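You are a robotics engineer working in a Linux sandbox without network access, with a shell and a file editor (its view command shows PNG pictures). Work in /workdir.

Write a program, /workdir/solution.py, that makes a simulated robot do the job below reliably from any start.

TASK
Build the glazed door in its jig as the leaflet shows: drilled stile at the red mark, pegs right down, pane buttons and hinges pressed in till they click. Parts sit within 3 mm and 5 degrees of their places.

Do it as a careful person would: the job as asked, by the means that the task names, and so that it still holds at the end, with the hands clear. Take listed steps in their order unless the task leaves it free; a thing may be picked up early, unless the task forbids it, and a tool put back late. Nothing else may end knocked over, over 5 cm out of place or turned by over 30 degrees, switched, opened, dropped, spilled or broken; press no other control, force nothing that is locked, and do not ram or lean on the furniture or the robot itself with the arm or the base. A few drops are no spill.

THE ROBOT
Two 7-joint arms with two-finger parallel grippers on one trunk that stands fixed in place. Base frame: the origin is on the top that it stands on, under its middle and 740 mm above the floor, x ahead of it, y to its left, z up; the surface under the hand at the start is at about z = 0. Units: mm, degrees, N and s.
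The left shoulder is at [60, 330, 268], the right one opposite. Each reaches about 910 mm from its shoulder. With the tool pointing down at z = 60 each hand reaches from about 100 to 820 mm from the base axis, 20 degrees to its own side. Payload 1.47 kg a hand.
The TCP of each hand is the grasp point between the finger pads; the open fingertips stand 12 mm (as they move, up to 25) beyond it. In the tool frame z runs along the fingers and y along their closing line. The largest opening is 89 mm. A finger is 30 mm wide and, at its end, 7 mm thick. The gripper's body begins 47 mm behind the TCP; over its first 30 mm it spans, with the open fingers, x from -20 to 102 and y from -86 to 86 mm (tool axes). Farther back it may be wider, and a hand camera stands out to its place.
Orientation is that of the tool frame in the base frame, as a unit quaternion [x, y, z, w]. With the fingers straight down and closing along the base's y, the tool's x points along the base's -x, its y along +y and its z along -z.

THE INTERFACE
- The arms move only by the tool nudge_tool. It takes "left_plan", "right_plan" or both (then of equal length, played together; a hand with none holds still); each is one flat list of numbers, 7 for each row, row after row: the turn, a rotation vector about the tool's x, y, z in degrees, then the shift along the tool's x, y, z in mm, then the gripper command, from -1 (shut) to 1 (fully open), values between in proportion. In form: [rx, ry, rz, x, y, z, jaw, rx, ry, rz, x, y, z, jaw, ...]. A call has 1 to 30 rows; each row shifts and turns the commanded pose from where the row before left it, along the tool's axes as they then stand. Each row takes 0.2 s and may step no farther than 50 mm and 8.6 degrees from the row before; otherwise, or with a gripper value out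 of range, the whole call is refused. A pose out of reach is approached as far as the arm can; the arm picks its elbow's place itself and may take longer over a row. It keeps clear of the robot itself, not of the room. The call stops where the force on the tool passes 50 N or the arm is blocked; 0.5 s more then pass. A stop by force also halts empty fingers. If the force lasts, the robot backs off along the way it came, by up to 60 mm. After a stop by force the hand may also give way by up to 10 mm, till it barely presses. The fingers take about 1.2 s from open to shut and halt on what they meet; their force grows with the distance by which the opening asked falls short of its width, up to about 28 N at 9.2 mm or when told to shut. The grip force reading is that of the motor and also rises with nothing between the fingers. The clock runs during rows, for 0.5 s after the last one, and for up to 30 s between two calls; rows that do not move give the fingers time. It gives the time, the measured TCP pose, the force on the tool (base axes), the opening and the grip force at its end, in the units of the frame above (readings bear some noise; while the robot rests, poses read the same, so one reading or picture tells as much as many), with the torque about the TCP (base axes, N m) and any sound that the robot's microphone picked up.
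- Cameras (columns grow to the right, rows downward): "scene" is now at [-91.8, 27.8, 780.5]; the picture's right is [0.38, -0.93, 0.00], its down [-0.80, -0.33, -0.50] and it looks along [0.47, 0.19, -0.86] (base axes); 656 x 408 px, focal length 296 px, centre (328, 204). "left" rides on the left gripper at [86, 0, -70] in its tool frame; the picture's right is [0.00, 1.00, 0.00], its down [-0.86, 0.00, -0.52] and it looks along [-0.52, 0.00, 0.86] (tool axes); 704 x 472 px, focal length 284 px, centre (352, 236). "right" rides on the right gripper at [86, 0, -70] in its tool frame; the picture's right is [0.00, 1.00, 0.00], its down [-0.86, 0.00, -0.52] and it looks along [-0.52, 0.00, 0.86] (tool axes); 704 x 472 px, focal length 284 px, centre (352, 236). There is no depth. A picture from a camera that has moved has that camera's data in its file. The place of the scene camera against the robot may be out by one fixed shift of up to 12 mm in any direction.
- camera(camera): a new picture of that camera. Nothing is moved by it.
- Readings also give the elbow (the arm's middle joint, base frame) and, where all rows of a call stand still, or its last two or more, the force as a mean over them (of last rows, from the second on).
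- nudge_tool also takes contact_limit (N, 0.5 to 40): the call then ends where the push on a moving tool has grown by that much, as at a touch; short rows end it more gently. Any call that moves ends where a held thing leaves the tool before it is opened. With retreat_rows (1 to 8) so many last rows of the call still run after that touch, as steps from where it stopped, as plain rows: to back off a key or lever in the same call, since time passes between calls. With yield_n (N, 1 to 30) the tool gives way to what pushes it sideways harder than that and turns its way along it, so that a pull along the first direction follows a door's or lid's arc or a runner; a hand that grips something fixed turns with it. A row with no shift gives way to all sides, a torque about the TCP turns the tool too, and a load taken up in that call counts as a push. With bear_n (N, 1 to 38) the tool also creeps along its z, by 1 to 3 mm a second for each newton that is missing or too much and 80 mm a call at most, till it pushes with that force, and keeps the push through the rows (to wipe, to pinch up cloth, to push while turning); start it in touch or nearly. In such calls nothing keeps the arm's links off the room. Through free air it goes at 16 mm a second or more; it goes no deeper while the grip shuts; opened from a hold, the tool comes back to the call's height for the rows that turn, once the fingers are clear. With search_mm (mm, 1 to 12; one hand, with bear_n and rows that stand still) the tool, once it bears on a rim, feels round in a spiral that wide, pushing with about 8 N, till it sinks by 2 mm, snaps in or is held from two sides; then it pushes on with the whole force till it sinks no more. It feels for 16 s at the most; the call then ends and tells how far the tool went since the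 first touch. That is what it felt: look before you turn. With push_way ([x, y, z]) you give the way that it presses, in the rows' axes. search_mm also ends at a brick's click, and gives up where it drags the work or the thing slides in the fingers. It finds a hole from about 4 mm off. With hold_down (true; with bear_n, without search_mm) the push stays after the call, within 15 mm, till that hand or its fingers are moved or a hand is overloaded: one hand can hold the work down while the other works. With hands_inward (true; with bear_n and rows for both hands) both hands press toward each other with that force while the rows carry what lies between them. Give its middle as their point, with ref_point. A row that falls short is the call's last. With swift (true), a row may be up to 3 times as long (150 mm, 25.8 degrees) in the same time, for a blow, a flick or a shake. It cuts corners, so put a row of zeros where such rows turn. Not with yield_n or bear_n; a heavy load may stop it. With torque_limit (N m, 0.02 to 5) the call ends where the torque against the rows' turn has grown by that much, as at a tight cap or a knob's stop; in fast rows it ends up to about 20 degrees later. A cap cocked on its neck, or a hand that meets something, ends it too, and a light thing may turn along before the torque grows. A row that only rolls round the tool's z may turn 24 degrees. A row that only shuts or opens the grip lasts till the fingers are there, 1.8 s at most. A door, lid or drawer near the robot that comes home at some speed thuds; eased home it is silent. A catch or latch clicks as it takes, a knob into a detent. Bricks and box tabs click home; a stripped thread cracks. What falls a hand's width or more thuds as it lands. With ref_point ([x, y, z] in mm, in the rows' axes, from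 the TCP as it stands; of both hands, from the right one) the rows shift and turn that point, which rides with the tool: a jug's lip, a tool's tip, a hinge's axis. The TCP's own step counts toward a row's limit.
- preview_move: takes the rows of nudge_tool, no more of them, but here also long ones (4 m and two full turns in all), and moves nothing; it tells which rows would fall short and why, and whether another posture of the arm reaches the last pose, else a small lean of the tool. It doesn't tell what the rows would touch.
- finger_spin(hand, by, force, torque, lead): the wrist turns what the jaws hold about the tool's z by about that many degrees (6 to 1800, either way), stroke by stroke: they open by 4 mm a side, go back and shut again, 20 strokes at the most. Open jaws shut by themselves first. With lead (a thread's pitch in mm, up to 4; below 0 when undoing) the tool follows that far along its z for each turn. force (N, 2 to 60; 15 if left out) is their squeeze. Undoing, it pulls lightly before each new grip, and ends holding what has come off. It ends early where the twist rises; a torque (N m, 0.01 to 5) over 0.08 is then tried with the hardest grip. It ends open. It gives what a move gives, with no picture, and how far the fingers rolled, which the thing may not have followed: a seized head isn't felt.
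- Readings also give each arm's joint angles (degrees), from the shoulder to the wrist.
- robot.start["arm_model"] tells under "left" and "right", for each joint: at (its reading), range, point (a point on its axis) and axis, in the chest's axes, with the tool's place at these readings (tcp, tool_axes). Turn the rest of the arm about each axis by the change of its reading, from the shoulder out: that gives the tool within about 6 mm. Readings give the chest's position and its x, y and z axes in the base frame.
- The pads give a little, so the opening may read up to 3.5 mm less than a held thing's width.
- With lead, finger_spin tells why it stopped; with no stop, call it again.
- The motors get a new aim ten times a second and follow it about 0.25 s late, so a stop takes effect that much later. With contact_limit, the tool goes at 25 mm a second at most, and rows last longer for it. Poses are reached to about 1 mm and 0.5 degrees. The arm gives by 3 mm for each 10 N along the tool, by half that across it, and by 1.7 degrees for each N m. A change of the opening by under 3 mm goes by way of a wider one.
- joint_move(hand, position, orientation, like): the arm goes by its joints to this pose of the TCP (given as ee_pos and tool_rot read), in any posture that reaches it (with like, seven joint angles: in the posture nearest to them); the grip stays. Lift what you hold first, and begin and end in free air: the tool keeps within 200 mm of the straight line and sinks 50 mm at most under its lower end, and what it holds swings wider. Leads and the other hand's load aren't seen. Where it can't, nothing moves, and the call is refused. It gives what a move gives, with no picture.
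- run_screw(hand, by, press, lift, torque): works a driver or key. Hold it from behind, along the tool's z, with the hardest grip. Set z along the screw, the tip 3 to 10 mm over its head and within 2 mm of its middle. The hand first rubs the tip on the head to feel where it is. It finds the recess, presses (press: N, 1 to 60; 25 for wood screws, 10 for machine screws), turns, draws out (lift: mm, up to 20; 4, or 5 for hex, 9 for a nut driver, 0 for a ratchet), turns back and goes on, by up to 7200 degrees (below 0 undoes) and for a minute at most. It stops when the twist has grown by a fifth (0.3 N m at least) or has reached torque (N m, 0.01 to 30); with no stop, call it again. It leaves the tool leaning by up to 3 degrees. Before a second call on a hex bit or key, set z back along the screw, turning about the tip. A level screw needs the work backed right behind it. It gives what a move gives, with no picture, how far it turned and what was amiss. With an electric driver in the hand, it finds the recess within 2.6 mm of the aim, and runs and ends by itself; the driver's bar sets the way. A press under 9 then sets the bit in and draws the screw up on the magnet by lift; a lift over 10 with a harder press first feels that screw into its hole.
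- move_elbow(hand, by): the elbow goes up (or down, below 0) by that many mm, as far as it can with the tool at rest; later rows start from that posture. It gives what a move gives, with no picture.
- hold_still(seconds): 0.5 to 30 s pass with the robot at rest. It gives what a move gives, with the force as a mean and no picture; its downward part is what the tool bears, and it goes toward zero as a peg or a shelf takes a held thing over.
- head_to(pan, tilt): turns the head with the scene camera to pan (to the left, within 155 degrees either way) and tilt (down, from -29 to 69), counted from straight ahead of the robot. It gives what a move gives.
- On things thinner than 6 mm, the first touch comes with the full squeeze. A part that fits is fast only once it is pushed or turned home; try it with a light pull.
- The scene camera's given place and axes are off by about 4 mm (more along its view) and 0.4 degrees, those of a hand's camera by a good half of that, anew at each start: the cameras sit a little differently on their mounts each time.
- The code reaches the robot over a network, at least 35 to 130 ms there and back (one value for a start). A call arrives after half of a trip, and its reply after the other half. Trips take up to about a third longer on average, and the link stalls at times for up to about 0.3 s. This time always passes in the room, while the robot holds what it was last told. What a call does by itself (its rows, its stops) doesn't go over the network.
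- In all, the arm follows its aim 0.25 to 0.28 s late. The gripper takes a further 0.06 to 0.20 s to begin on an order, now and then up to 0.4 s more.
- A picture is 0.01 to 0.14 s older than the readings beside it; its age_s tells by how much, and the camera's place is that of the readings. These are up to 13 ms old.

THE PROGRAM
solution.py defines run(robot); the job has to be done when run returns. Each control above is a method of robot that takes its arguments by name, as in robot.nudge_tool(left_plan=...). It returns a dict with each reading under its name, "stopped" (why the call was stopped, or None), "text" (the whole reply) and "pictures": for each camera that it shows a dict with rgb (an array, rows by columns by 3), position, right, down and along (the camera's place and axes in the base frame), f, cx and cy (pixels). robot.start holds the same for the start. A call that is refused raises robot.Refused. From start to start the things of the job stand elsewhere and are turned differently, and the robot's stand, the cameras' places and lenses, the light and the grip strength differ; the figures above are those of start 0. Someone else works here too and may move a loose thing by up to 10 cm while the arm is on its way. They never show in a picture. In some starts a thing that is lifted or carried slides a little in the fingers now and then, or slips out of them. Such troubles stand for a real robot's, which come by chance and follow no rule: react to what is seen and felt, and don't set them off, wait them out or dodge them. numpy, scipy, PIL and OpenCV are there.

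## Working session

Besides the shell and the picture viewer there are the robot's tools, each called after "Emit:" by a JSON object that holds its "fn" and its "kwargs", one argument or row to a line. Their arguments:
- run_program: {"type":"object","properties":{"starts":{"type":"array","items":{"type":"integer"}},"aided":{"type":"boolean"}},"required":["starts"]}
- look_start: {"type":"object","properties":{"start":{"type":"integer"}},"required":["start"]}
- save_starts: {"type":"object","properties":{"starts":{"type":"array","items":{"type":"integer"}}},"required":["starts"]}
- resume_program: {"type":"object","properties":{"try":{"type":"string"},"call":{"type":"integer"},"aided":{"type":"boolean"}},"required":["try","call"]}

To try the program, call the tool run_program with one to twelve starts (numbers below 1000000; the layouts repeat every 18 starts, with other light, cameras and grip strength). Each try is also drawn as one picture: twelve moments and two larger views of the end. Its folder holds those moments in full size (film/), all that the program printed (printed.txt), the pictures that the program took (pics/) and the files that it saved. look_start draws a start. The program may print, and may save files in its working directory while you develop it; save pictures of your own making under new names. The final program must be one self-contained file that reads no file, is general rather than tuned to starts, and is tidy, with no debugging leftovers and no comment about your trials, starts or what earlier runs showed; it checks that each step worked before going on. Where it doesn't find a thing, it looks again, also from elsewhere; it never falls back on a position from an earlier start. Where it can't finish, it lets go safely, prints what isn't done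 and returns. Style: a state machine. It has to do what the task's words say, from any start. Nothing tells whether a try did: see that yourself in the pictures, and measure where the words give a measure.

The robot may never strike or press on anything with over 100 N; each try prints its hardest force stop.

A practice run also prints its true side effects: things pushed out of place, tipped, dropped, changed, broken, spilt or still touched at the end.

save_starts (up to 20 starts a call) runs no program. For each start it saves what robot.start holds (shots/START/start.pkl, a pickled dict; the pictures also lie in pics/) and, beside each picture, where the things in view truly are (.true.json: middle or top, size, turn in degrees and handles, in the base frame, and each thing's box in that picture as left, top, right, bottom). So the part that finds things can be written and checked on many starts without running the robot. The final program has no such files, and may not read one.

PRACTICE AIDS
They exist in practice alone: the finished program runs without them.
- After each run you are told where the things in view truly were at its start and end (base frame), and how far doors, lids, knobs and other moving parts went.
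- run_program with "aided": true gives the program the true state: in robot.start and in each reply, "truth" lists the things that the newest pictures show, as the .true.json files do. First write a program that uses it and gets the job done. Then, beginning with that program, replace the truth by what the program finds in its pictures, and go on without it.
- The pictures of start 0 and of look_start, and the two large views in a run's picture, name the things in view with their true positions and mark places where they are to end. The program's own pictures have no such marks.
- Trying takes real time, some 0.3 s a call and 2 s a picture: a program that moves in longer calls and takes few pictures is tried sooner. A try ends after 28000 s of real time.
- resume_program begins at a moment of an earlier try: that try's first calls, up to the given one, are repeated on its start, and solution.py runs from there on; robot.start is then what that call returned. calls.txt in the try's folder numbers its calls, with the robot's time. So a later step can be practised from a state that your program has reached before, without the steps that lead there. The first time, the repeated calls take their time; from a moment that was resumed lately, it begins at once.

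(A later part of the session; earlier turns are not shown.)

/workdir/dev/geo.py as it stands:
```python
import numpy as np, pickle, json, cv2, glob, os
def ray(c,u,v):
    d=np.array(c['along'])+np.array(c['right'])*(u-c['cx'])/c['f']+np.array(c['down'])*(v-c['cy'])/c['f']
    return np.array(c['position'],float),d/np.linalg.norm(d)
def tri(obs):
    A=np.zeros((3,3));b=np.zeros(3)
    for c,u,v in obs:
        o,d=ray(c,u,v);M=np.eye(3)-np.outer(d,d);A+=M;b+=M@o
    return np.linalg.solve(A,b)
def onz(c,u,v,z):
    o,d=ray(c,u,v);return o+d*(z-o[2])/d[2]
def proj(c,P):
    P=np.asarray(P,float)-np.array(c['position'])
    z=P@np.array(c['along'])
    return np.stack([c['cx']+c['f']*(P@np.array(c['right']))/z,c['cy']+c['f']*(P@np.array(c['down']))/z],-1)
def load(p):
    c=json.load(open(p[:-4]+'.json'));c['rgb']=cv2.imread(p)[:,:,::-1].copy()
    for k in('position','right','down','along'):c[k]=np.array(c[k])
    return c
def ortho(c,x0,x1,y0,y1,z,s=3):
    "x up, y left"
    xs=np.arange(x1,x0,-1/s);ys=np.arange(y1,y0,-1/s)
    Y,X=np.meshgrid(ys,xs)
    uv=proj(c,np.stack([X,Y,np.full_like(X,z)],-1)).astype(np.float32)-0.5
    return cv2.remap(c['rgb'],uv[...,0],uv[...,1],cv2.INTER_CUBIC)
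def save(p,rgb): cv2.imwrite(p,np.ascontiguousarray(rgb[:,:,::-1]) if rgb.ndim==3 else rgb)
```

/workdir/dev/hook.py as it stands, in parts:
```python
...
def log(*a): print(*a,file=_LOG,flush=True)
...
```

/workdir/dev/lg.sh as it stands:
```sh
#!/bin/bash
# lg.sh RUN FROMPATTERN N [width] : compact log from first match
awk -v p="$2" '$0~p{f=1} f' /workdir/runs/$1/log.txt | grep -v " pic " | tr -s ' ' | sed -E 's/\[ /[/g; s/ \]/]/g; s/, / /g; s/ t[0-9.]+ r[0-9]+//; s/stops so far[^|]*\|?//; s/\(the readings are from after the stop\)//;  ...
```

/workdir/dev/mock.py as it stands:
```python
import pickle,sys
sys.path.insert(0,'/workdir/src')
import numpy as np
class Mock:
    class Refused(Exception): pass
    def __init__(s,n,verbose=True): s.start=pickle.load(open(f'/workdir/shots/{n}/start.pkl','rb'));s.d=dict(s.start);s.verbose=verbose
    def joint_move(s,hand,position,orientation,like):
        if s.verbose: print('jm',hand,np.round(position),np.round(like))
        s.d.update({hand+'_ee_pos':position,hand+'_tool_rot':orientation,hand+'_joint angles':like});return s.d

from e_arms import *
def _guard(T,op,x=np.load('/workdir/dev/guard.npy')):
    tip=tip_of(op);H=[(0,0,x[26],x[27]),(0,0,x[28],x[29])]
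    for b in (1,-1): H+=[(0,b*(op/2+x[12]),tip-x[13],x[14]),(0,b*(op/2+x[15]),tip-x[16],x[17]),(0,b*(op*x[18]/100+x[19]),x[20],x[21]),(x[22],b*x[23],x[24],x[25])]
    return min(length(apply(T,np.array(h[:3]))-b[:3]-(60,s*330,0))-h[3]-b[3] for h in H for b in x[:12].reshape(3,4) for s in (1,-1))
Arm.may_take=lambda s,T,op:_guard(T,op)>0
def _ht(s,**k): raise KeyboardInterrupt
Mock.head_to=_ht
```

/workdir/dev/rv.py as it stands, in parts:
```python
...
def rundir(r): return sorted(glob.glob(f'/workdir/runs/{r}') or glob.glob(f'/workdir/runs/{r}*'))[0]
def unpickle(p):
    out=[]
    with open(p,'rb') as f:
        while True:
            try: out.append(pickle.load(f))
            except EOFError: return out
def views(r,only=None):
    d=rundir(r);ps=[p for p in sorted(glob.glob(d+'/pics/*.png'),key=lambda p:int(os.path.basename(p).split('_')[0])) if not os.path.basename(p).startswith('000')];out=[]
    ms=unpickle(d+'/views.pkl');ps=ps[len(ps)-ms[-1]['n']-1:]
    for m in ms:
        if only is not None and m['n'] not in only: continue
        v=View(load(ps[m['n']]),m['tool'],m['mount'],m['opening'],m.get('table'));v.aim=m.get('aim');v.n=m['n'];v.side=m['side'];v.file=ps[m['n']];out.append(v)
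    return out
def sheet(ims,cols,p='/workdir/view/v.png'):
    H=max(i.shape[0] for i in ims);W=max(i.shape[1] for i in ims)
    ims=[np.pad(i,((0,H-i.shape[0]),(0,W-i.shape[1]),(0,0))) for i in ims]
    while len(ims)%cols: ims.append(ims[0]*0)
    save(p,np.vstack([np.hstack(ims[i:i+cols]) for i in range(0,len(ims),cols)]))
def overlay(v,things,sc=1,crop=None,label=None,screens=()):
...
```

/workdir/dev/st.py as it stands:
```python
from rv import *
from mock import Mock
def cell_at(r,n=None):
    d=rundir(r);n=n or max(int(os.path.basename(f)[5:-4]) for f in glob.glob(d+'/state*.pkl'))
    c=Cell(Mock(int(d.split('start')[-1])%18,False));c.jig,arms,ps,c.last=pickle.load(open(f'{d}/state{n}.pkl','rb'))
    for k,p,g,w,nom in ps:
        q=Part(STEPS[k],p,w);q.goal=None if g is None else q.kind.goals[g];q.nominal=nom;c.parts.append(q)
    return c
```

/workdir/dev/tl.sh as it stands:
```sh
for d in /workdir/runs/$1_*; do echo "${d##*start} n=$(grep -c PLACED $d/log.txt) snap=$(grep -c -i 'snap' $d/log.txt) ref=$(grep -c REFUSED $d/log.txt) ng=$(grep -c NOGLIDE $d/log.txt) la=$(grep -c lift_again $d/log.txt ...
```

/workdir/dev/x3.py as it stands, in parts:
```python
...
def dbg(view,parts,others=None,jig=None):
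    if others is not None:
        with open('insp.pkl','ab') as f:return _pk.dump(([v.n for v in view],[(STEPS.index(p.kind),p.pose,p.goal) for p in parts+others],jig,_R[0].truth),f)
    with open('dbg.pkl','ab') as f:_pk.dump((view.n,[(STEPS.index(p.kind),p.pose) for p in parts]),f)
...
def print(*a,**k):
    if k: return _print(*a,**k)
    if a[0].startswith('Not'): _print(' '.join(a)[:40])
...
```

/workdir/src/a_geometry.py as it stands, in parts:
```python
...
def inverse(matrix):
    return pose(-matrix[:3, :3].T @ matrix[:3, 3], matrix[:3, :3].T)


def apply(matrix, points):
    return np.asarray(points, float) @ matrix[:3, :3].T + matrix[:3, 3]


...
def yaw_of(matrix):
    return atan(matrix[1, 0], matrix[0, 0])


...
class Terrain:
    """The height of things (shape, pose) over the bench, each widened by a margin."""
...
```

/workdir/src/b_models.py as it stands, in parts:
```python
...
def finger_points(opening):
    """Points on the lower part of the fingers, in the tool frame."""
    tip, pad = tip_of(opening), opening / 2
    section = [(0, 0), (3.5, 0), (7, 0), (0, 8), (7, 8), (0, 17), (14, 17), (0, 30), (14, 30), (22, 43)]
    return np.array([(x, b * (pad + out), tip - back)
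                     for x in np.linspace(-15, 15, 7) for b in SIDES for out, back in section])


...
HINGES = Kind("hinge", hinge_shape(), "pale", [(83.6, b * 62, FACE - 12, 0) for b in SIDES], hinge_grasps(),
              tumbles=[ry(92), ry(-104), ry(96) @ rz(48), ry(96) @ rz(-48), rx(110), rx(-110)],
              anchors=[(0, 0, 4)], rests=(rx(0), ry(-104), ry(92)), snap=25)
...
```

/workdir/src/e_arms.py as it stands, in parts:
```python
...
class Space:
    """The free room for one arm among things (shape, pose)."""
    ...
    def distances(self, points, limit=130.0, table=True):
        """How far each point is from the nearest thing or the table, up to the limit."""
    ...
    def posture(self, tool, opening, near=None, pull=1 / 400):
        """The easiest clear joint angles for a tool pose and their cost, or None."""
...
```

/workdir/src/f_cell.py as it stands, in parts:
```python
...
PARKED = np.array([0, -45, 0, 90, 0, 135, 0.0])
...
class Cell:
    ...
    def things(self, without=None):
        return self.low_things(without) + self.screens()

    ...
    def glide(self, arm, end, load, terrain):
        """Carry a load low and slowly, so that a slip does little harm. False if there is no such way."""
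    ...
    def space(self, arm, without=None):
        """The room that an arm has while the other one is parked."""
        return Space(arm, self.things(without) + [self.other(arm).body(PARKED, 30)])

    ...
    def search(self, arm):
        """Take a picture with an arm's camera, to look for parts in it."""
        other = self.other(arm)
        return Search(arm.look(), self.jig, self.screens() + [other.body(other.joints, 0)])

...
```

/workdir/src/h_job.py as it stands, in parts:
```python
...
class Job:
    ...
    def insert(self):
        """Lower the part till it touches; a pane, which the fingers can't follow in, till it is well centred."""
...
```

Emit:
{"fn": "run_program", "kwargs": {
  "starts": [66,67,68,69,70,71,54,57,65]
}}

```text
start 66: the program ran to its end; ended at 809 s after 586 calls; force stops 0; side effects: none; picture: runs/026_start66/film.png
truly, at the start (base frame, mm): drilled hinge stile middle [186.0, 224.0, 9.0], turned -177.0 degrees; plain stile middle [355.0, 296.0, 9.0], turned 0.0 degrees; door rail middle [592.0, 358.0, 9.0], turned 66.0 degrees; door rail middle [261.0, 440.0, 9.0], turned -21.0 degrees; long glazing bar middle [517.0, -249.0, 9.0], turned 8.0 degrees; short glazing bar middle [500.0, -388.0, 9.0], turned -120.0 degrees; corner peg middle [490.0, 157.0, 21.0], turned -90.0 degrees; frosted pane middle [246.0, -236.0, 16.0], turned -90.0 degrees; corner peg middle [490.0, 115.0, 21.0], turned -90.0 degrees; frosted pane middle [245.0, -379.0, 16.0], turned -88.0 degrees; corner peg middle [490.0, 73.0, 21.0], turned -90.0 degrees; frosted pane middle [332.0, -232.0, 16.0], turned -88.0 degrees; corner peg middle [490.0, 31.0, 21.0], turned -90.0 degrees; frosted pane middle [329.0, -371.0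, 16.0], turned -90.0 degrees; pane button middle [490.0, -11.0, 17.0], turned -90.0 degrees; pane button middle [490.0, -53.0, 17.0], turned -90.0 degrees
truly, at the end (base frame, mm): drilled hinge stile middle [407.0, 10.0, 21.0], turned -90.0 degrees; plain stile middle [253.0, 10.0, 21.0], turned 90.0 degrees; door rail middle [330.0, -107.0, 21.0], turned -180.0 degrees; door rail middle [330.0, 128.0, 21.0], turned 0.0 degrees; long glazing bar middle [330.0, 10.0, 21.0], turned -90.0 degrees; short glazing bar middle [330.0, 10.0, 21.0], turned 0.0 degrees; corner peg middle [250.0, 130.0, 29.0], turned -78.0 degrees; frosted pane middle [363.0, -41.0, 27.0], turned -90.0 degrees; corner peg middle [410.0, 130.0, 29.0], turned -79.0 degrees; frosted pane middle [299.0, -43.0, 27.0], turned -90.0 degrees; corner peg middle [250.0, -110.0, 29.0], turned -79.0 degrees; frosted pane middle [362.0, 63.0, 27.0], turned -90.0 degrees; corner peg middle [410.0, -110.0, 29.0], turned -102.0 degrees; frosted pane middle [298.0, 63.0, 27.0], turned 90.0 degrees; pane button middle [362.0, 118.0, 33.0], turned -75.0 degrees; pane button middle [362.0, -97.0, 33.0], turned -90.0 degrees

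start 67: the program ran to its end; ended at 759 s after 558 calls; force stops 0; side effects: none; picture: runs/026_start67/film.png
truly, at the start (base frame, mm): drilled hinge stile middle [337.0, 119.0, 9.0], turned -2.0 degrees; plain stile middle [346.0, 196.0, 9.0], turned -3.0 degrees; door rail middle [331.0, 271.0, 9.0], turned -1.0 degrees; door rail middle [253.0, 377.0, 9.0], turned -1.0 degrees; long glazing bar middle [416.0, -388.0, 9.0], turned -90.0 degrees; short glazing bar middle [101.0, -166.0, 9.0], turned -53.0 degrees; corner peg middle [490.0, 57.0, 21.0], turned -90.0 degrees; frosted pane middle [257.0, -338.0, 16.0], turned -93.0 degrees; corner peg middle [490.0, 15.0, 21.0], turned -90.0 degrees; corner peg middle [490.0, -27.0, 21.0], turned -90.0 degrees; frosted pane middle [329.0, -339.0, 16.0], turned -90.0 degrees; corner peg middle [490.0, -69.0, 21.0], turned -90.0 degrees; frosted pane middle [329.0, -475.0, 16.0], turned -85.0 degrees; pane button middle [490.0, -111.0, 17.0], turned -90.0 degrees; pane button middle [490.0, -153.0, 17.0], turned -90.0 degrees; pane button middle [490.0, -195.0, 17.0], turned -90.0 degrees
truly, at the end (base frame, mm): drilled hinge stile middle [407.0, -90.0, 21.0], turned -90.0 degrees; plain stile middle [253.0, -90.0, 21.0], turned 90.0 degrees; door rail middle [330.0, 27.0, 21.0], turned 0.0 degrees; door rail middle [330.0, -207.0, 21.0], turned 180.0 degrees; long glazing bar middle [331.0, -90.0, 21.0], turned -90.0 degrees; short glazing bar middle [330.0, -90.0, 21.0], turned 0.0 degrees; corner peg middle [250.0, 30.0, 29.0], turned -79.0 degrees; frosted pane middle [363.0, -142.0, 27.0], turned -90.0 degrees; corner peg middle [410.0, 30.0, 29.0], turned -76.0 degrees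; frosted pane middle [298.0, -37.0, 27.0], turned 90.0 degrees; frosted pane middle [362.0, -37.0, 27.0], turned -90.0 degrees; corner peg middle [410.0, -210.0, 29.0], turned -101.0 degrees; frosted pane middle [299.0, -142.0, 27.0], turned -90.0 degrees; pane button middle [362.0, 17.0, 33.0], turned -59.0 degrees; pane button middle [298.0, 17.0, 33.0], turned -89.0 degrees; pane button middle [362.0, -197.0, 33.0], turned -59.0 degrees

start 68: the program ran to its end; ended at 778 s after 539 calls; force stops 0; side effects: none; picture: runs/026_start68/film.png
truly, at the start (base frame, mm): drilled hinge stile middle [366.0, -78.0, 9.0], turned -3.0 degrees; plain stile middle [406.0, -6.0, 9.0], turned -1.0 degrees; door rail middle [305.0, 69.0, 9.0], turned -4.0 degrees; door rail middle [236.0, 178.0, 9.0], turned 164.0 degrees; short glazing bar middle [450.0, -651.0, 9.0], turned -44.0 degrees; corner peg middle [490.0, -143.0, 21.0], turned -90.0 degrees; frosted pane middle [239.0, -539.0, 16.0], turned -93.0 degrees; corner peg middle [490.0, -185.0, 21.0], turned -90.0 degrees; frosted pane middle [241.0, -671.0, 16.0], turned -90.0 degrees; corner peg middle [490.0, -227.0, 21.0], turned -90.0 degrees; frosted pane middle [330.0, -535.0, 16.0], turned -88.0 degrees; corner peg middle [490.0, -269.0, 21.0], turned -90.0 degrees; frosted pane middle [328.0, -668.0, 16.0], turned -94.0 degrees; pane button middle [490.0, -311.0, 17.0], turned -90.0 degrees; pane button middle [490.0, -353.0, 17.0], turned -90.0 degrees; pane button middle [490.0, -395.0, 17.0], turned -90.0 degrees
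truly, at the end (base frame, mm): drilled hinge stile middle [407.0, -290.0, 21.0], turned -90.0 degrees; plain stile middle [253.0, -290.0, 21.0], turned 90.0 degrees; door rail middle [330.0, -173.0, 21.0], turned 0.0 degrees; door rail middle [330.0, -407.0, 21.0], turned 180.0 degrees; long glazing bar middle [330.0, -290.0, 21.0], turned -90.0 degrees; short glazing bar middle [330.0, -290.0, 21.0], turned 0.0 degrees; corner peg middle [250.0, -170.0, 29.0], turned -88.0 degrees; frosted pane middle [363.0, -343.0, 27.0], turned -90.0 degrees; corner peg middle [410.0, -170.0, 29.0], turned -102.0 degrees; frosted pane middle [299.0, -342.0, 27.0], turned -90.0 degrees; corner peg middle [250.0, -410.0, 29.0], turned -169.0 degrees; frosted pane middle [362.0, -238.0, 27.0], turned -90.0 degrees; frosted pane middle [298.0, -238.0, 27.0], turned -90.0 degrees; pane button middle [362.0, -183.0, 33.0], turned -44.0 degrees; pane button middle [298.0, -183.0, 33.0], turned -29.0 degrees; pane button middle [362.0, -397.0, 33.0], turned -74.0 degrees

start 69: the program ran to its end; ended at 1083 s after 834 calls; force stops 0; side effects: none; picture: runs/026_start69/film.png
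truly, at the start (base frame, mm): drilled hinge stile middle [271.0, 264.0, 9.0], turned 3.0 degrees; plain stile middle [265.0, 337.0, 9.0], turned 1.0 degrees; door rail middle [298.0, 415.0, 9.0], turned 5.0 degrees; door rail middle [290.0, 571.0, 9.0], turned -40.0 degrees; long glazing bar middle [360.0, -229.0, 9.0], turned -91.0 degrees; short glazing bar middle [497.0, -224.0, 9.0], turned 136.0 degrees; corner peg middle [440.0, 207.0, 21.0], turned -90.0 degrees; frosted pane middle [198.0, -184.0, 16.0], turned -87.0 degrees; corner peg middle [440.0, 165.0, 21.0], turned -90.0 degrees; frosted pane middle [191.0, -321.0, 16.0], turned -90.0 degrees; corner peg middle [440.0, 123.0, 21.0], turned -90.0 degrees; frosted pane middle [279.0, -189.0, 16.0], turned -90.0 degrees; corner peg middle [440.0, 81.0, 21.0], turned -90.0 degrees; frosted pane middle [269.0, -323.0, 16.0], turned -93.0 degrees; pane button middle [440.0, 39.0, 17.0], turned -90.0 degrees; pane button middle [440.0, -3.0, 17.0], turned -90.0 degrees
truly, at the end (base frame, mm): drilled hinge stile middle [357.0, 60.0, 21.0], turned -90.0 degrees; plain stile middle [203.0, 60.0, 21.0], turned 90.0 degrees; door rail middle [280.0, 178.0, 21.0], turned 0.0 degrees; door rail middle [280.0, -57.0, 21.0], turned 180.0 degrees; long glazing bar middle [280.0, 60.0, 21.0], turned -90.0 degrees; short glazing bar middle [280.0, 60.0, 21.0], turned -180.0 degrees; corner peg middle [200.0, 181.0, 29.0], turned -101.0 degrees; frosted pane middle [312.0, 8.0, 27.0], turned -90.0 degrees; corner peg middle [360.0, 180.0, 29.0], turned -124.0 degrees; frosted pane middle [248.0, 8.0, 27.0], turned 90.0 degrees; corner peg middle [200.0, -60.0, 29.0], turned -102.0 degrees; frosted pane middle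 [312.0, 112.0, 27.0], turned -90.0 degrees; frosted pane middle [248.0, 111.0, 27.0], turned -90.0 degrees; pane button middle [312.0, 167.0, 33.0], turned -45.0 degrees; pane button middle [248.0, 168.0, 33.0], turned -76.0 degrees; pane button middle [312.0, -47.0, 33.0], turned -88.0 degrees

start 70: the program ran to its end; ended at 821 s after 599 calls; force stops 0; side effects: none; picture: runs/026_start70/film.png
truly, at the start (base frame, mm): drilled hinge stile middle [329.0, 225.0, 9.0], turned 0.0 degrees; plain stile middle [404.0, 298.0, 9.0], turned 1.0 degrees; door rail middle [250.0, 376.0, 9.0], turned -5.0 degrees; door rail middle [221.0, 478.0, 9.0], turned 15.0 degrees; long glazing bar middle [397.0, -262.0, 9.0], turned -91.0 degrees; short glazing bar middle [545.0, -289.0, 9.0], turned 146.0 degrees; corner peg middle [490.0, 157.0, 21.0], turned -90.0 degrees; frosted pane middle [241.0, -239.0, 16.0], turned -90.0 degrees; corner peg middle [490.0, 115.0, 21.0], turned -90.0 degrees; frosted pane middle [241.0, -371.0, 16.0], turned -90.0 degrees; corner peg middle [490.0, 73.0, 21.0], turned -90.0 degrees; frosted pane middle [325.0, -242.0, 16.0], turned -87.0 degrees; corner peg middle [490.0, 31.0, 21.0], turned -90.0 degrees; frosted pane middle [332.0, -377.0, 16.0], turned -86.0 degrees; pane button middle [490.0, -11.0, 17.0], turned -90.0 degrees; pane button middle [490.0, -53.0, 17.0], turned -90.0 degrees
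truly, at the end (base frame, mm): drilled hinge stile middle [407.0, 10.0, 21.0], turned -90.0 degrees; plain stile middle [253.0, 10.0, 21.0], turned 90.0 degrees; door rail middle [330.0, 127.0, 21.0], turned 0.0 degrees; door rail middle [330.0, -107.0, 21.0], turned -180.0 degrees; long glazing bar middle [330.0, 10.0, 21.0], turned -90.0 degrees; short glazing bar middle [330.0, 10.0, 21.0], turned 180.0 degrees; corner peg middle [250.0, 130.0, 29.0], turned -79.0 degrees; frosted pane middle [362.0, -42.0, 27.0], turned -89.0 degrees; corner peg middle [410.0, 130.0, 29.0], turned -80.0 degrees; frosted pane middle [298.0, 62.0, 27.0], turned -90.0 degrees; corner peg middle [250.0, -110.0, 29.0], turned -99.0 degrees; frosted pane middle [362.0, 63.0, 27.0], turned -90.0 degrees; corner peg middle [410.0, -110.0, 29.0], turned -101.0 degrees; frosted pane middle [297.0, -41.0, 27.0], turned -90.0 degrees; pane button middle [362.0, 117.0, 33.0], turned -60.0 degrees; pane button middle [298.0, 117.0, 33.0], turned -29.0 degrees

start 71: the program ran to its end; ended at 832 s after 584 calls; force stops 0; side effects: none; picture: runs/026_start71/film.png
truly, at the start (base frame, mm): drilled hinge stile middle [269.0, 275.0, 9.0], turned -3.0 degrees; plain stile middle [309.0, 354.0, 9.0], turned -2.0 degrees; door rail middle [265.0, 422.0, 9.0], turned 0.0 degrees; door rail middle [321.0, 600.0, 9.0], turned -128.0 degrees; long glazing bar middle [442.0, -271.0, 9.0], turned -111.0 degrees; short glazing bar middle [97.0, -59.0, 9.0], turned 111.0 degrees; corner peg middle [440.0, 207.0, 21.0], turned -90.0 degrees; frosted pane middle [195.0, -195.0, 16.0], turned -88.0 degrees; corner peg middle [440.0, 165.0, 21.0], turned -90.0 degrees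; frosted pane middle [191.0, -321.0, 16.0], turned -90.0 degrees; corner peg middle [440.0, 123.0, 21.0], turned -90.0 degrees; frosted pane middle [272.0, -185.0, 16.0], turned -94.0 degrees; corner peg middle [440.0, 81.0, 21.0], turned -90.0 degrees; frosted pane middle [278.0, -300.0, 15.0], turned -83.0 degrees; pane button middle [440.0, 39.0, 17.0], turned -90.0 degrees; pane button middle [440.0, -3.0, 17.0], turned -90.0 degrees
truly, at the end (base frame, mm): drilled hinge stile middle [357.0, 60.0, 21.0], turned -90.0 degrees; plain stile middle [203.0, 60.0, 21.0], turned 90.0 degrees; door rail middle [280.0, 177.0, 21.0], turned 0.0 degrees; door rail middle [280.0, -57.0, 21.0], turned -180.0 degrees; long glazing bar middle [280.0, 60.0, 21.0], turned -90.0 degrees; short glazing bar middle [280.0, 60.0, 21.0], turned 180.0 degrees; corner peg middle [200.0, 180.0, 29.0], turned -101.0 degrees; frosted pane middle [313.0, 8.0, 27.0], turned -90.0 degrees; corner peg middle [360.0, 180.0, 29.0], turned -79.0 degrees; frosted pane middle [248.0, 7.0, 27.0], turned 90.0 degrees; corner peg middle [200.0, -60.0, 29.0], turned -99.0 degrees; frosted pane middle [312.0, 113.0, 27.0], turned -90.0 degrees; corner peg middle [360.0, -60.0, 29.0], turned -125.0 degrees; frosted pane middle [248.0, 112.0, 27.0], turned -90.0 degrees; pane button middle [312.0, 167.0, 33.0], turned -59.0 degrees; pane button middle [248.0, 167.0, 33.0], turned -76.0 degrees

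start 54: the program ran to its end; ended at 787 s after 602 calls; force stops 0; side effects: none; picture: runs/026_start54/film.png
truly, at the start (base frame, mm): drilled hinge stile middle [296.0, 327.0, 9.0], turned -177.0 degrees; plain stile middle [363.0, 404.0, 9.0], turned 0.0 degrees; door rail middle [133.0, 468.0, 9.0], turned -180.0 degrees; door rail middle [222.0, 564.0, 9.0], turned 7.0 degrees; long glazing bar middle [505.0, -135.0, 9.0], turned -178.0 degrees; short glazing bar middle [593.0, -226.0, 9.0], turned 7.0 degrees; corner peg middle [490.0, 257.0, 21.0], turned -90.0 degrees; frosted pane middle [244.0, -144.0, 16.0], turned -94.0 degrees; corner peg middle [490.0, 215.0, 21.0], turned -90.0 degrees; frosted pane middle [241.0, -271.0, 16.0], turned -90.0 degrees; corner peg middle [490.0, 173.0, 21.0], turned -90.0 degrees; frosted pane middle [323.0, -132.0, 16.0], turned -92.0 degrees; corner peg middle [490.0, 131.0, 21.0], turned -90.0 degrees; frosted pane middle [317.0, -264.0, 16.0], turned -87.0 degrees; pane button middle [490.0, 89.0, 17.0], turned -90.0 degrees; pane button middle [467.0, 48.0, 10.0], turned 4.0 degrees
truly, at the end (base frame, mm): drilled hinge stile middle [407.0, 111.0, 21.0], turned -90.0 degrees; plain stile middle [253.0, 110.0, 21.0], turned 90.0 degrees; door rail middle [330.0, 227.0, 21.0], turned 0.0 degrees; door rail middle [330.0, -7.0, 21.0], turned 180.0 degrees; long glazing bar middle [330.0, 111.0, 21.0], turned 90.0 degrees; short glazing bar middle [330.0, 111.0, 21.0], turned 0.0 degrees; corner peg middle [250.0, 230.0, 29.0], turned -57.0 degrees; frosted pane middle [362.0, 58.0, 27.0], turned -90.0 degrees; corner peg middle [410.0, 230.0, 29.0], turned -55.0 degrees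; frosted pane middle [299.0, 59.0, 27.0], turned -90.0 degrees; corner peg middle [250.0, -10.0, 29.0], turned -101.0 degrees; frosted pane middle [362.0, 162.0, 27.0], turned -90.0 degrees; corner peg middle [410.0, -10.0, 29.0], turned -98.0 degrees; frosted pane middle [297.0, 163.0, 27.0], turned -90.0 degrees; pane button middle [362.0, 217.0, 33.0], turned -46.0 degrees; pane button middle [298.0, 217.0, 33.0], turned 0.0 degrees

start 57: the program ran to its end; ended at 922 s after 755 calls; force stops 0; side effects: none; picture: runs/026_start57/film.png
truly, at the start (base frame, mm): drilled hinge stile middle [254.0, 262.0, 9.0], turned 3.0 degrees; plain stile middle [292.0, 350.0, 9.0], turned -2.0 degrees; door rail middle [240.0, 422.0, 9.0], turned -1.0 degrees; long glazing bar middle [358.0, -267.0, 9.0], turned -92.0 degrees; short glazing bar middle [517.0, -288.0, 9.0], turned -120.0 degrees; corner peg middle [440.0, 207.0, 21.0], turned -90.0 degrees; frosted pane middle [205.0, -181.0, 16.0], turned -90.0 degrees; corner peg middle [440.0, 165.0, 21.0], turned -90.0 degrees; frosted pane middle [207.0, -324.0, 16.0], turned -90.0 degrees; corner peg middle [440.0, 123.0, 21.0], turned -90.0 degrees; frosted pane middle [279.0, -189.0, 16.0], turned -90.0 degrees; corner peg middle [440.0, 81.0, 21.0], turned -90.0 degrees; frosted pane middle [282.0, -327.0, 16.0], turned -89.0 degrees; pane button middle [440.0, 39.0, 17.0], turned -90.0 degrees; pane button middle [414.0, -14.0, 10.0], turned 24.0 degrees; pane button middle [408.0, -54.0, 10.0], turned -119.0 degrees
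truly, at the end (base frame, mm): drilled hinge stile middle [357.0, 60.0, 21.0], turned -90.0 degrees; plain stile middle [203.0, 60.0, 21.0], turned 90.0 degrees; door rail middle [280.0, 177.0, 21.0], turned 0.0 degrees; door rail middle [280.0, -57.0, 21.0], turned -180.0 degrees; long glazing bar middle [280.0, 60.0, 21.0], turned -90.0 degrees; short glazing bar middle [280.0, 60.0, 21.0], turned 0.0 degrees; corner peg middle [200.0, 180.0, 29.0], turned -101.0 degrees; frosted pane middle [312.0, 8.0, 27.0], turned -91.0 degrees; corner peg middle [360.0, 180.0, 29.0], turned -124.0 degrees; frosted pane middle [248.0, 112.0, 27.0], turned 91.0 degrees; corner peg middle [200.0, -60.0, 29.0], turned -101.0 degrees; frosted pane middle [312.0, 112.0, 27.0], turned -90.0 degrees; corner peg middle [360.0, -60.0, 29.0], turned -124.0 degrees; frosted pane middle [249.0, 7.0, 27.0], turned -90.0 degrees; pane button middle [312.0, 167.0, 33.0], turned -45.0 degrees; pane button middle [248.0, 167.0, 33.0], turned 153.0 degrees

start 65: the program ran to its end; ended at 840 s after 745 calls; force stops 0; side effects: none; picture: runs/026_start65/film.png
truly, at the start (base frame, mm): drilled hinge stile middle [288.0, 283.0, 9.0], turned 180.0 degrees; plain stile middle [295.0, 353.0, 9.0], turned 3.0 degrees; door rail middle [291.0, 428.0, 9.0], turned 1.0 degrees; door rail middle [162.0, 512.0, 9.0], turned 12.0 degrees; long glazing bar middle [354.0, -267.0, 9.0], turned -85.0 degrees; short glazing bar middle [458.0, -282.0, 9.0], turned 128.0 degrees; corner peg middle [440.0, 207.0, 21.0], turned -90.0 degrees; frosted pane middle [202.0, -194.0, 16.0], turned -93.0 degrees; corner peg middle [440.0, 165.0, 21.0], turned -90.0 degrees;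 frosted pane middle [197.0, -318.0, 16.0], turned -87.0 degrees; corner peg middle [440.0, 123.0, 21.0], turned -90.0 degrees; frosted pane middle [279.0, -189.0, 16.0], turned -90.0 degrees; corner peg middle [440.0, 81.0, 21.0], turned -90.0 degrees; frosted pane middle [282.0, -320.0, 16.0], turned -90.0 degrees; pane button middle [440.0, 39.0, 17.0], turned -90.0 degrees; pane button middle [440.0, -3.0, 17.0], turned -90.0 degrees
truly, at the end (base frame, mm): drilled hinge stile middle [357.0, 61.0, 21.0], turned -90.0 degrees; plain stile middle [203.0, 60.0, 21.0], turned 90.0 degrees; door rail middle [280.0, 178.0, 21.0], turned 0.0 degrees; door rail middle [280.0, -57.0, 21.0], turned -180.0 degrees; long glazing bar middle [280.0, 60.0, 21.0], turned -90.0 degrees; short glazing bar middle [280.0, 60.0, 21.0], turned -180.0 degrees; corner peg middle [200.0, 180.0, 29.0], turned -101.0 degrees; frosted pane middle [312.0, 8.0, 27.0], turned -90.0 degrees; corner peg middle [360.0, 180.0, 29.0], turned -79.0 degrees; frosted pane middle [247.0, 7.0, 27.0], turned 90.0 degrees; corner peg middle [200.0, -60.0, 29.0], turned -102.0 degrees; frosted pane middle [312.0, 113.0, 27.0], turned -90.0 degrees; corner peg middle [360.0, -60.0, 29.0], turned -101.0 degrees; frosted pane middle [249.0, 112.0, 27.0], turned -91.0 degrees; pane button middle [312.0, 168.0, 33.0], turned -75.0 degrees; pane button middle [248.0, 167.0, 33.0], turned -76.0 degrees
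```

```bash
cd /workdir; sh dev/tl.sh 026
```

```text
54 n=20 snap=6 ref=0 ng=1 la=0 pane: isn't in the fingers as it should be;
57 n=20 snap=6 ref=0 ng=1 la=0 peg: isn't where it was;short bar: SLIP;pane: SLIP;
65 n=20 snap=6 ref=0 ng=0 la=0 
66 n=20 snap=6 ref=0 ng=0 la=1 
67 n=20 snap=6 ref=0 ng=0 la=0 plain stile: SLIP;
68 n=20 snap=6 ref=0 ng=0 la=0 
69 n=20 snap=6 ref=0 ng=1 la=4 plain stile: isn't in the fingers as it shou;hinge: doesn't go into its place;
70 n=20 snap=6 ref=0 ng=0 la=1 drilled stile: isn't where it was;
71 n=20 snap=6 ref=2 ng=0 la=1 rail: SLIP;
```

```bash
cd /workdir; cp -r src src_026; awk '/STATE approach.*hinge/{f=1} f' runs/026_start69/log.txt > runs/tmp/log.txt; dev/lg.sh tmp "STATE" 420 130 | grep -v "prev \|find_parts\|look_again\|joint \|nudge\|predicted\|STATE \(li\|ins\|pick\|carry\|cho\)" | head -58 | tr '\n' '|'; ls runs/026_start69/film
```

```text
STATE approach 619 hinge left [6. -0. 61.] lean 0 cost 0.8 |sight [0. -0.5 0.] r[0. 0. -0.3] 1.93|sight [-0.5 0.1 0.] r[0. 0. -0.3] 1.85|held [0.3 0.5 -0.6] r[0.4 0.6 0.1] 0.62 0.63|held [0.4 0.5 -0.2] r[0.4 0.2 0.1] 0.62 0.65| host [0.6 -0.3]|held [0.5 0.6 -0.4] r[0.4 0.2 0.1] 0.60 0.64| host [0.6 -0.3]|short [0.06 -0.65 10.65]|shortS [-0.84 -0.65 0.55]|STATE let_go 635|STATE check 637|PLACED hinge [-0.3 -0.3 0.] r[0. 0. 0.8] 0.69 0.77|STATE approach 638 hinge left [6. -0. 61.] lean 0 cost 0.4 |sight [-0. -0.6 0.] r[0. 0. -2.8] 1.93|sight [-0.2 -0.1 0.] r[0. 0. -0.5] 1.9|held [-0.5 0.6 -0.6] r[0.5 0.6 0.1] 0.65 0.64|NOGLIDE|SLID [-17.2 -0.1 4.2] r[-0.1 5.6 -0.] 0.22 0.47|held [-17.8 -0.1 3.8] r[-0.1 5.6 -0.] 0.47 0.47| host [0.5 -0.2]|held [-18.1 -0.2 4.1] r[-0.1 5.5 0.] 0.45 0.51| host [0.3 -0.3]|short [0.53 -1.22 -0.1]|shortP [-2.47 -3.12 -9.5]|shortP [-3.17 -3.92 -26.8]|held [-20.2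 -0.2 3.5] r[-0.1 6.6 0.] 0.34 0.39| host [0.4 -0.3]|held [-16.5 -0.1 4.] r[-0.1 5.2 0.] 0.33 0.40| host [0.1 -0.3]|short [-1.11 1.17 -3.28]|shortP [-1.61 0.27 -26.78]|shortP [-1.21 -0.23 -27.08]|held [-20. -0.3 3.6] r[-0.1 5.8 0.] 0.38 0.40| host [0.3 -0.4]|SLID [-3.5 -0.1 -6.6] r[-0.1 5. 0.] 0.35 0.43|held [-20.9 -0.2 -1.2] r[-0.1 10.7 0.] 0.43 0.43| host [-0.1 -0.5]|short [-0.62 0.94 -2.58]|shortP [-2.12 -0.76 -19.98]|shortP [-2.02 -0.96 -20.08]|TROUBLE the hinge doesn't go into its place|STATE recover 671|SLID [-3.1 -0. -6.] r[-0. 0.6 0.] 0.34 0.45|held [-3.1 -0. -6.] r[-0. 0.6 0.] 0.45 0.45|held [-2.6 -0. -5.9] r[-0. 0.4 0.] 0.30 0.35|held [-4.1 -0. -6.2] r[-0. 0.5 0.] 0.33 0.39|short [0.34 -0.89 4.87]|STATE let_go 683|INSPECT hinge [321. 321. 30.] 1.94 -> ([337.7 337.3 8.3] 'tilt 104 0.57 1.05')|STATE approach 702 hinge right [30. 0. 38.] lean 60 cost 4.3 stage|sight [0.2 0.2 0.6] r[0. -0. -0.] 1.95|sight [-0.1 -0.4 -0.3] r[0. -0. -0.] 1.87|held [1.3 -0.1 -1.] r[0.1 -0.3 -0.1] 0.49 0.49|held [1.5 -0.2 -0.9] r[0.1 -0.6 -0.1] 0.52 0.53|held [1.5 -0.2 -1.] r[0.1 -0.5 -0.1] 0.53 0.50|short [1.02 0.08 0.5]|STATE let_go 719|00_0s.png
01_48s.png
02_88s.png
03_129s.png
04_190s.png
05_267s.png
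06_331s.png
07_473s.png
08_652s.png
09_854s.png
10_949s.png
11_1083s.png
```

```bash
cd /workdir/dev; python3 - <<'EOF'
from rv import *
ims=[]
for s in (69,57,68,71):
    r=f'026_start{s}';n=unpickle(rundir(r)+'/views.pkl')[-1]['n'];v=views(r,[n])[0]
    ims.append(overlay(v,[],0.7,None,str(s)))
sheet(ims,2)
EOF
```

```text
(no output)
```

View /workdir/runs/026_start69/film.png

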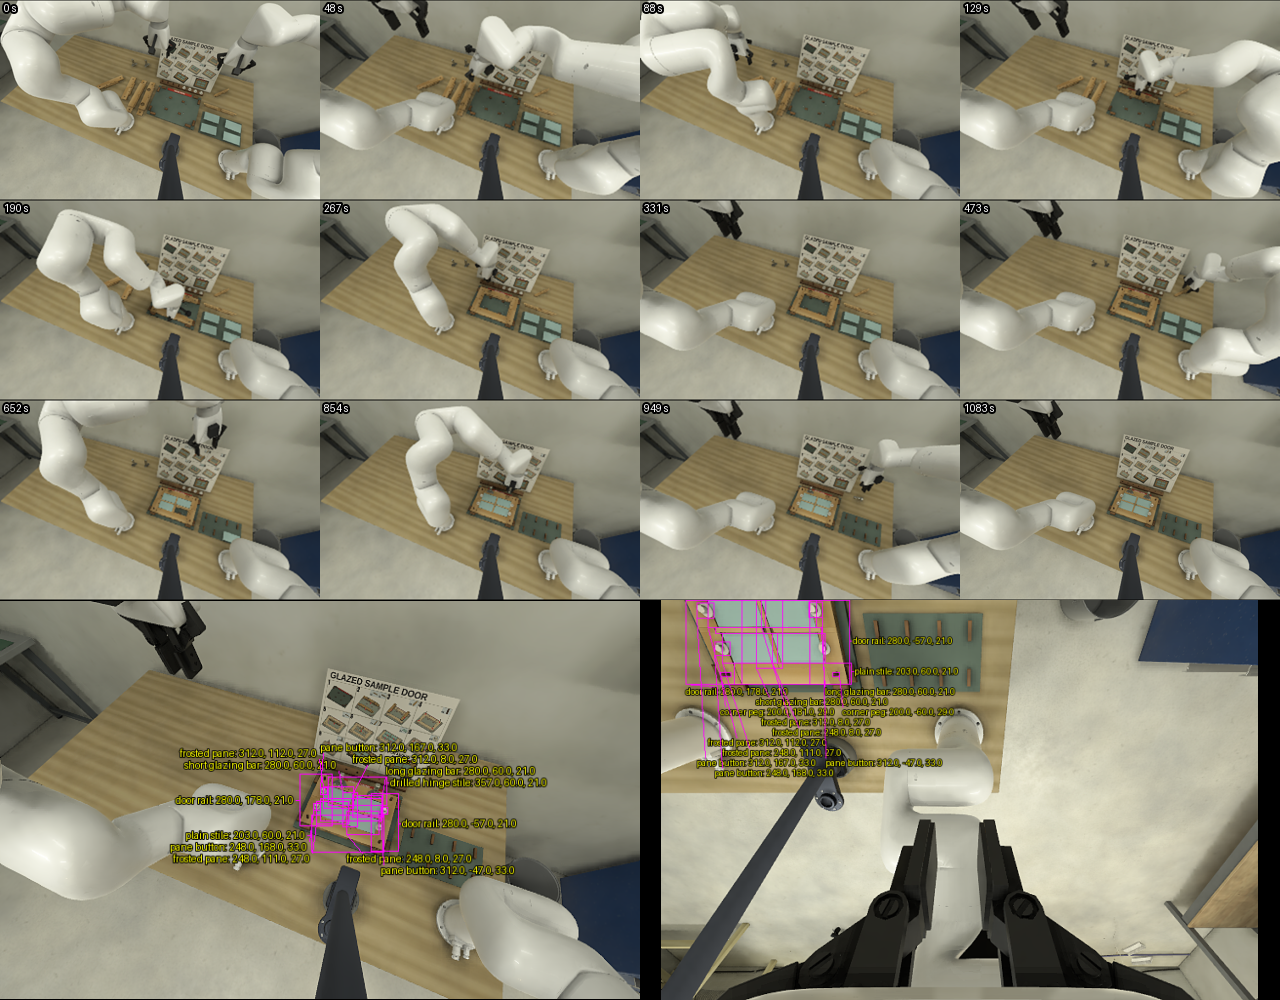

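```bash
cd /workdir; dev/lg.sh tmp "NOGLIDE" 22 150 | grep "joint\|nudge" | sed 's/stopped in row.*//'; grep -A12 NOGLIDE runs/tmp/log.txt | grep " pic " | head -3; cd dev; python3 - <<'EOF'
from rv import *
import re
r='026_start69';t=open('../runs/tmp/log.txt').read().split('NOGLIDE')[1]
D=unpickle(rundir(r)+'/dbg.pkl');D=[d for d in D if d[1][0][0]==8][8:14]
vs={v.n:v for v in views(r,[d[0] for d in D])}
sheet([overlay(vs[n],[(HINGES.shape,ps[0][1])],1.3,(250,180,450,400),str(n)) for n,ps in D[:4]],4)
EOF
```

```text
 #650 nudge l [369.9 0.3 128.3] F [0.5 -0.2 0.7] w 15.3 
 #651 joint l [369.8 -2.1 140.8] F [-0.4 0.7 -0.7] w 15.3 [34 4 13 128 -1 48 48] 
 #653 nudge l [390.1 -1.5 98.1] F [0.7 -0.1 0.7] w 15.3 
 #655 nudge l [388.9 -3.4 81.2] F [0.4 0.5 -0.2] w 15.3 {'contact_limit': 3} 
 #656 nudge l [385.9 -5.3 71.8] F [-10.3 1.9 19.2] w 15.7 {'bear_n': 25} 
 #657 nudge l [385.2 -6.1 54.5] F [-17.4 8.4 34.4] w 15.3 {'bear_n': 35.0} 
 #658 nudge l [389.6 -4.1 87.1] F [0.3 -0.7 -0.2] w 15.1 
  #652 pic 152 left
  pic err 152 [-0.19 -0.54  0.17] [ 0.14 -0.01  0.1 ]
  #654 pic 153 left
```

View /workdir/view/v.png

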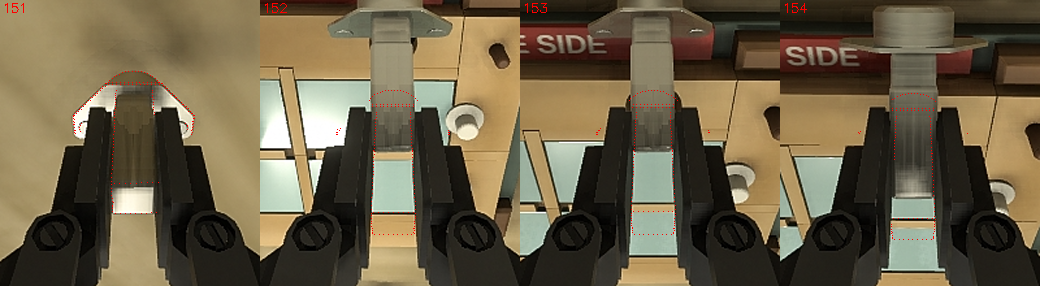

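```bash
cd /workdir; dev/lg.sh tmp "STATE approach 638" 19 330 | grep "joint\|nudge\|predicted" | tail -6; cd dev; cat > /tmp/t.py <<'EOF'
import sys;sys.path.insert(0,'/workdir/dev')
import glob,re,numpy as np
n=0
for f in sorted(glob.glob('/workdir/runs/02[36]_*/log.txt')):
    st=''
    for l in open(f):
        if l.startswith('STATE'): st=l.split()[1]
        if 'out of reach' in l and st!='pick': print(f[14:25],st,l[l.index('as the arm can')+15:][:110].strip())
EOF
python3 /tmp/t.py | head
```

```text
 #646 nudge l [525.2 494.3 60.5] F [-0.6 0.9 -0.4] w 14.9 
 #647 nudge l [525.6 493.7 87.1] F [-0.9 0.1 0.4] w 14.9 
 predicted [20. 9. 27. 130. -5. 42. 50.] 28 49.0
 #649 nudge l [369.3 0.8 95.4] F [-0.6 0.3 -0.2] w 15.3 [20 9 26 131 -5 41 50] 
 #650 nudge l [369.9 0.3 128.3] F [0.5 -0.2 0.7] w 15.3 
 #651 joint l [369.8 -2.1 140.8] F [-0.4 0.7 -0.7] w 15.3 [34 4 13 128 -1 48 48] 
023_start54 carry row 12 (row 12: the arm would meet the robot's body; short by 7.0 mm and 0.0 degrees)
023_start54 carry row 1 (row 1: the arm would meet the robot's body; short by 13.0 mm and 4.0 degrees)
```

```bash
cd /workdir/dev; grep -E "^ *(649|650)\b" ../runs/026_start69/calls.txt | cut -c1-200; grep "#64[79] " ../runs/026_start69/log.txt | cut -c1-40; cat > /tmp/t.py <<'EOF'
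import sys;sys.path.insert(0,'/workdir/dev')
from st import *
r='026_start69';c=cell_at(r,638);arm=c.arms[0];c.arms[1].joints=PARKED
v=views(r,[151])[0];p=[p for p in c.parts if p.kind is HINGES and p.goal is None][0]
D=[d for d in unpickle(rundir(r)+'/dbg.pkl') if d[0]==151][0];held=inverse(v.tool)@D[1][0][1]
arm.aim=v.tool;arm.opening=15;arm.joints=c.space(arm,p).posture(v.tool,15)[0]
load=np.vstack([apply(held,HINGES.shape.points[::3]),finger_points(15)])
def sl(*tools,**o):
    sp=Space(None,c.things(p))
    for T in tools: print(T[:3,3].round().astype(int).tolist(),round(yaw_of(T)),int(sp.distances(apply(T,load)).min()),end='; ')
arm.slide=sl;arm.stopped=None
c.glide(arm,c.jig@HINGES.goals[1]@inverse(held),load,Terrain(c.things(p),12))
EOF
python3 /tmp/t.py | tr -d ,
```

```text
649 839.6 s nudge_tool
650 840.9 s nudge_tool
  #647 t832.5 r865 nudge l [525.6, 493.7
  #649 t839.6 r871 nudge l [369.3, 0.8, 
[526 494 88] 56 27; [520 476 88] 56 27; [514 457 88] 56 27; [509 439 88] 56 27; [503 421 88] 56 27; [497 402 88] 56 27; [491 384 88] 56 27; [486 366 88] 56 27; [480 347 88] 56 27; [474 329 88] 56 27; [468 311 90] 56 12; [462 292 90] 55 14; [457 274 90] 52 20; [451 256 88] 48 13; [445 237 88] 45 13; [439 219 88] 41 13; [434 201 88] 38 13; [428 182 100] 34 14; [422 164 112] 31 23; [416 146 124] 28 19; [411 127 136] 24 10; [405 109 136] 21 8; [399 91 136] 17 9; [393 72 136] 14 21; [387 54 124] 10 33; [382 36 112] 7 21; [376 17 100] 4 9; [370 -1 99] 0 9; 
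```

```bash
cd /workdir/dev; cat > /tmp/t.py <<'EOF'
import glob,re,numpy as np,collections
S=collections.defaultdict(list);N=collections.Counter()
for f in sorted(glob.glob('/workdir/runs/02[36]_*/log.txt')):
    st=k=''
    for l in open(f):
        w=l.split()
        if l.startswith('STATE'):
            st=w[1]
            if st=='approach': k=re.search(r'\d+ (.*) (left|right)',l).group(1)
        if st=='insert' and "'contact_limit': 3" in l and 'stopped' not in l: N[k]+=1
        if w[0]=='held': S[k].append(float(w[-2]))
        if w[0]=='SLID': print(f[23:25],k.split()[-1],st[:4],re.sub(r'\s+',' ',l[5:]).replace('[ ','[').replace(' ]',']').replace('-0. ','0 ').replace('0. ','0 '),end='; ')
print();print(N)
for k in S: print(k,np.percentile(S[k],[0,2,10,50]).round(2),end='; ')
EOF
python3 /tmp/t.py
```

```text
54 peg line [-0.1 0.3 0.8] r[0 0 0.] 0.36 0.45 ; 54 button carr [0.1 0 3.] r[0 0 0.] 0.19 0.51 ; 56 rail inse [1.6 0 -1.] r[-0.2 -4. -0.1] 0.45 0.82 ; 57 pane line [1.6 0.3 -0.4] r[0 -3.5 -0.2] 0.64 0.82 ; 57 hinge line [-1.5 0.9 -0.2] r[0.5 1.5 0.1] 0.55 0.64 ; 57 hinge line [-1.6 0.4 2.9] r[0.2 2.8 0.] 0.46 0.57 ; 58 peg inse [-0.1 0.4 1.] r[0 0 0.] 0.38 0.50 ; 58 peg inse [0.7 -0.1 1.3] r[0 0 0.] 0.27 0.41 ; 58 bar carr [0.4 1.5 0.7] r[0.6 -0.6 -1.1] 0.40 0.62 ; 59 bar inse [2.9 0.1 -1.7] r[0 -8.4 0.2] 0.43 0.70 ; 59 bar inse [3.9 -0.1 -1.9] r[0.1 -10.1 -0.2] 0.47 0.69 ; 59 pane line [-3. 0.1 0.3] r[-0.3 6.3 -0.2] 0.42 0.83 ; 60 peg inse [-0.1 -0.3 0.7] r[0 0 0.] 0.34 0.44 ; 60 button line [-0.1 0 2.8] r[0 0 0.] 0.22 0.58 ; 61 bar line [1.6 1.3 0.6] r[0.1 -1.6 0.8] 0.41 0.62 ; 62 peg carr [-0.1 0.3 0.8] r[0 0 0.] 0.38 0.49 ; 62 bar inse [-0.3 -0.1 2.8] r[0 0 -0.] 0.75 0.84 ; 65 rail line [1. 0.1 0.7] r[-0.1 -2.8 -0.1] 0.73 0.82 ; 57 rail line [-3.4 0.2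 4.6] r[0.1 0.4 -0.1] 0.39 0.77 ; 57 hinge line [-2.5 0.9 0.5] r[0.5 2.5 0.1] 0.51 0.60 ; 66 bar inse [-1.4 0.1 -2.4] r[0 4.7 0.] 0.49 0.80 ; 66 button carr [0.1 0.1 1.5] r[0 0 0.] 0.31 0.57 ; 67 stile line [0.2 0.1 4.4] r[0.1 0 -0.] 0.44 0.84 ; 69 peg carr [0 0.3 1.2] r[0 0 0.] 0.31 0.50 ; 69 peg inse [0 0 -1.2] r[0 0 0.] 0.45 0.53 ; 69 hinge line [-17.2 -0.1 4.2] r[-0.1 5.6 -0.] 0.22 0.47 ; 69 hinge inse [-3.5 -0.1 -6.6] r[-0.1 5. 0.] 0.35 0.43 ; 69 hinge carr [-3.1 0 -6.] r[0 0.6 0.] 0.34 0.45 ; 70 rail inse [-2.2 -0.1 -2.6] r[-0.1 3. 0.1] 0.25 0.41 ; 70 rail line [0.5 0.1 1.] r[-0.4 2. -0.4] 0.51 0.77 ; 70 peg inse [0 -0.3 4.5] r[0 0 0.] 0.21 0.30 ; 71 bar line [-2. -0.1 1.9] r[-0.1 4.9 0.1] 0.38 0.69 ; 71 pane carr [14. 0.3 4.5] r[0 -21.1 -0.2] 0.32 0.45 ; 71 pane line [-12.4 -0.6 0.2] r[0.1 12.1 0.3] 0.55 0.73 ; 
Counter({'hinge': 2, 'peg': 1})
drilled stile [0.71 0.74 0.77 0.84]; plain stile [0.61 0.64 0.66 0.85]; rail [0.41 0.64 0.7  0.8 ]; peg [0.11 0.18 0.23 0.36]; long bar [0.6  0.62 0.75 0.81]; short bar [0.51 0.58 0.64 0.75]; pane [0.45 0.71 0.75 0.87]; pane button [0.13 0.27 0.46 0.55]; hinge [0.3  0.34 0.44 0.54]; 
```

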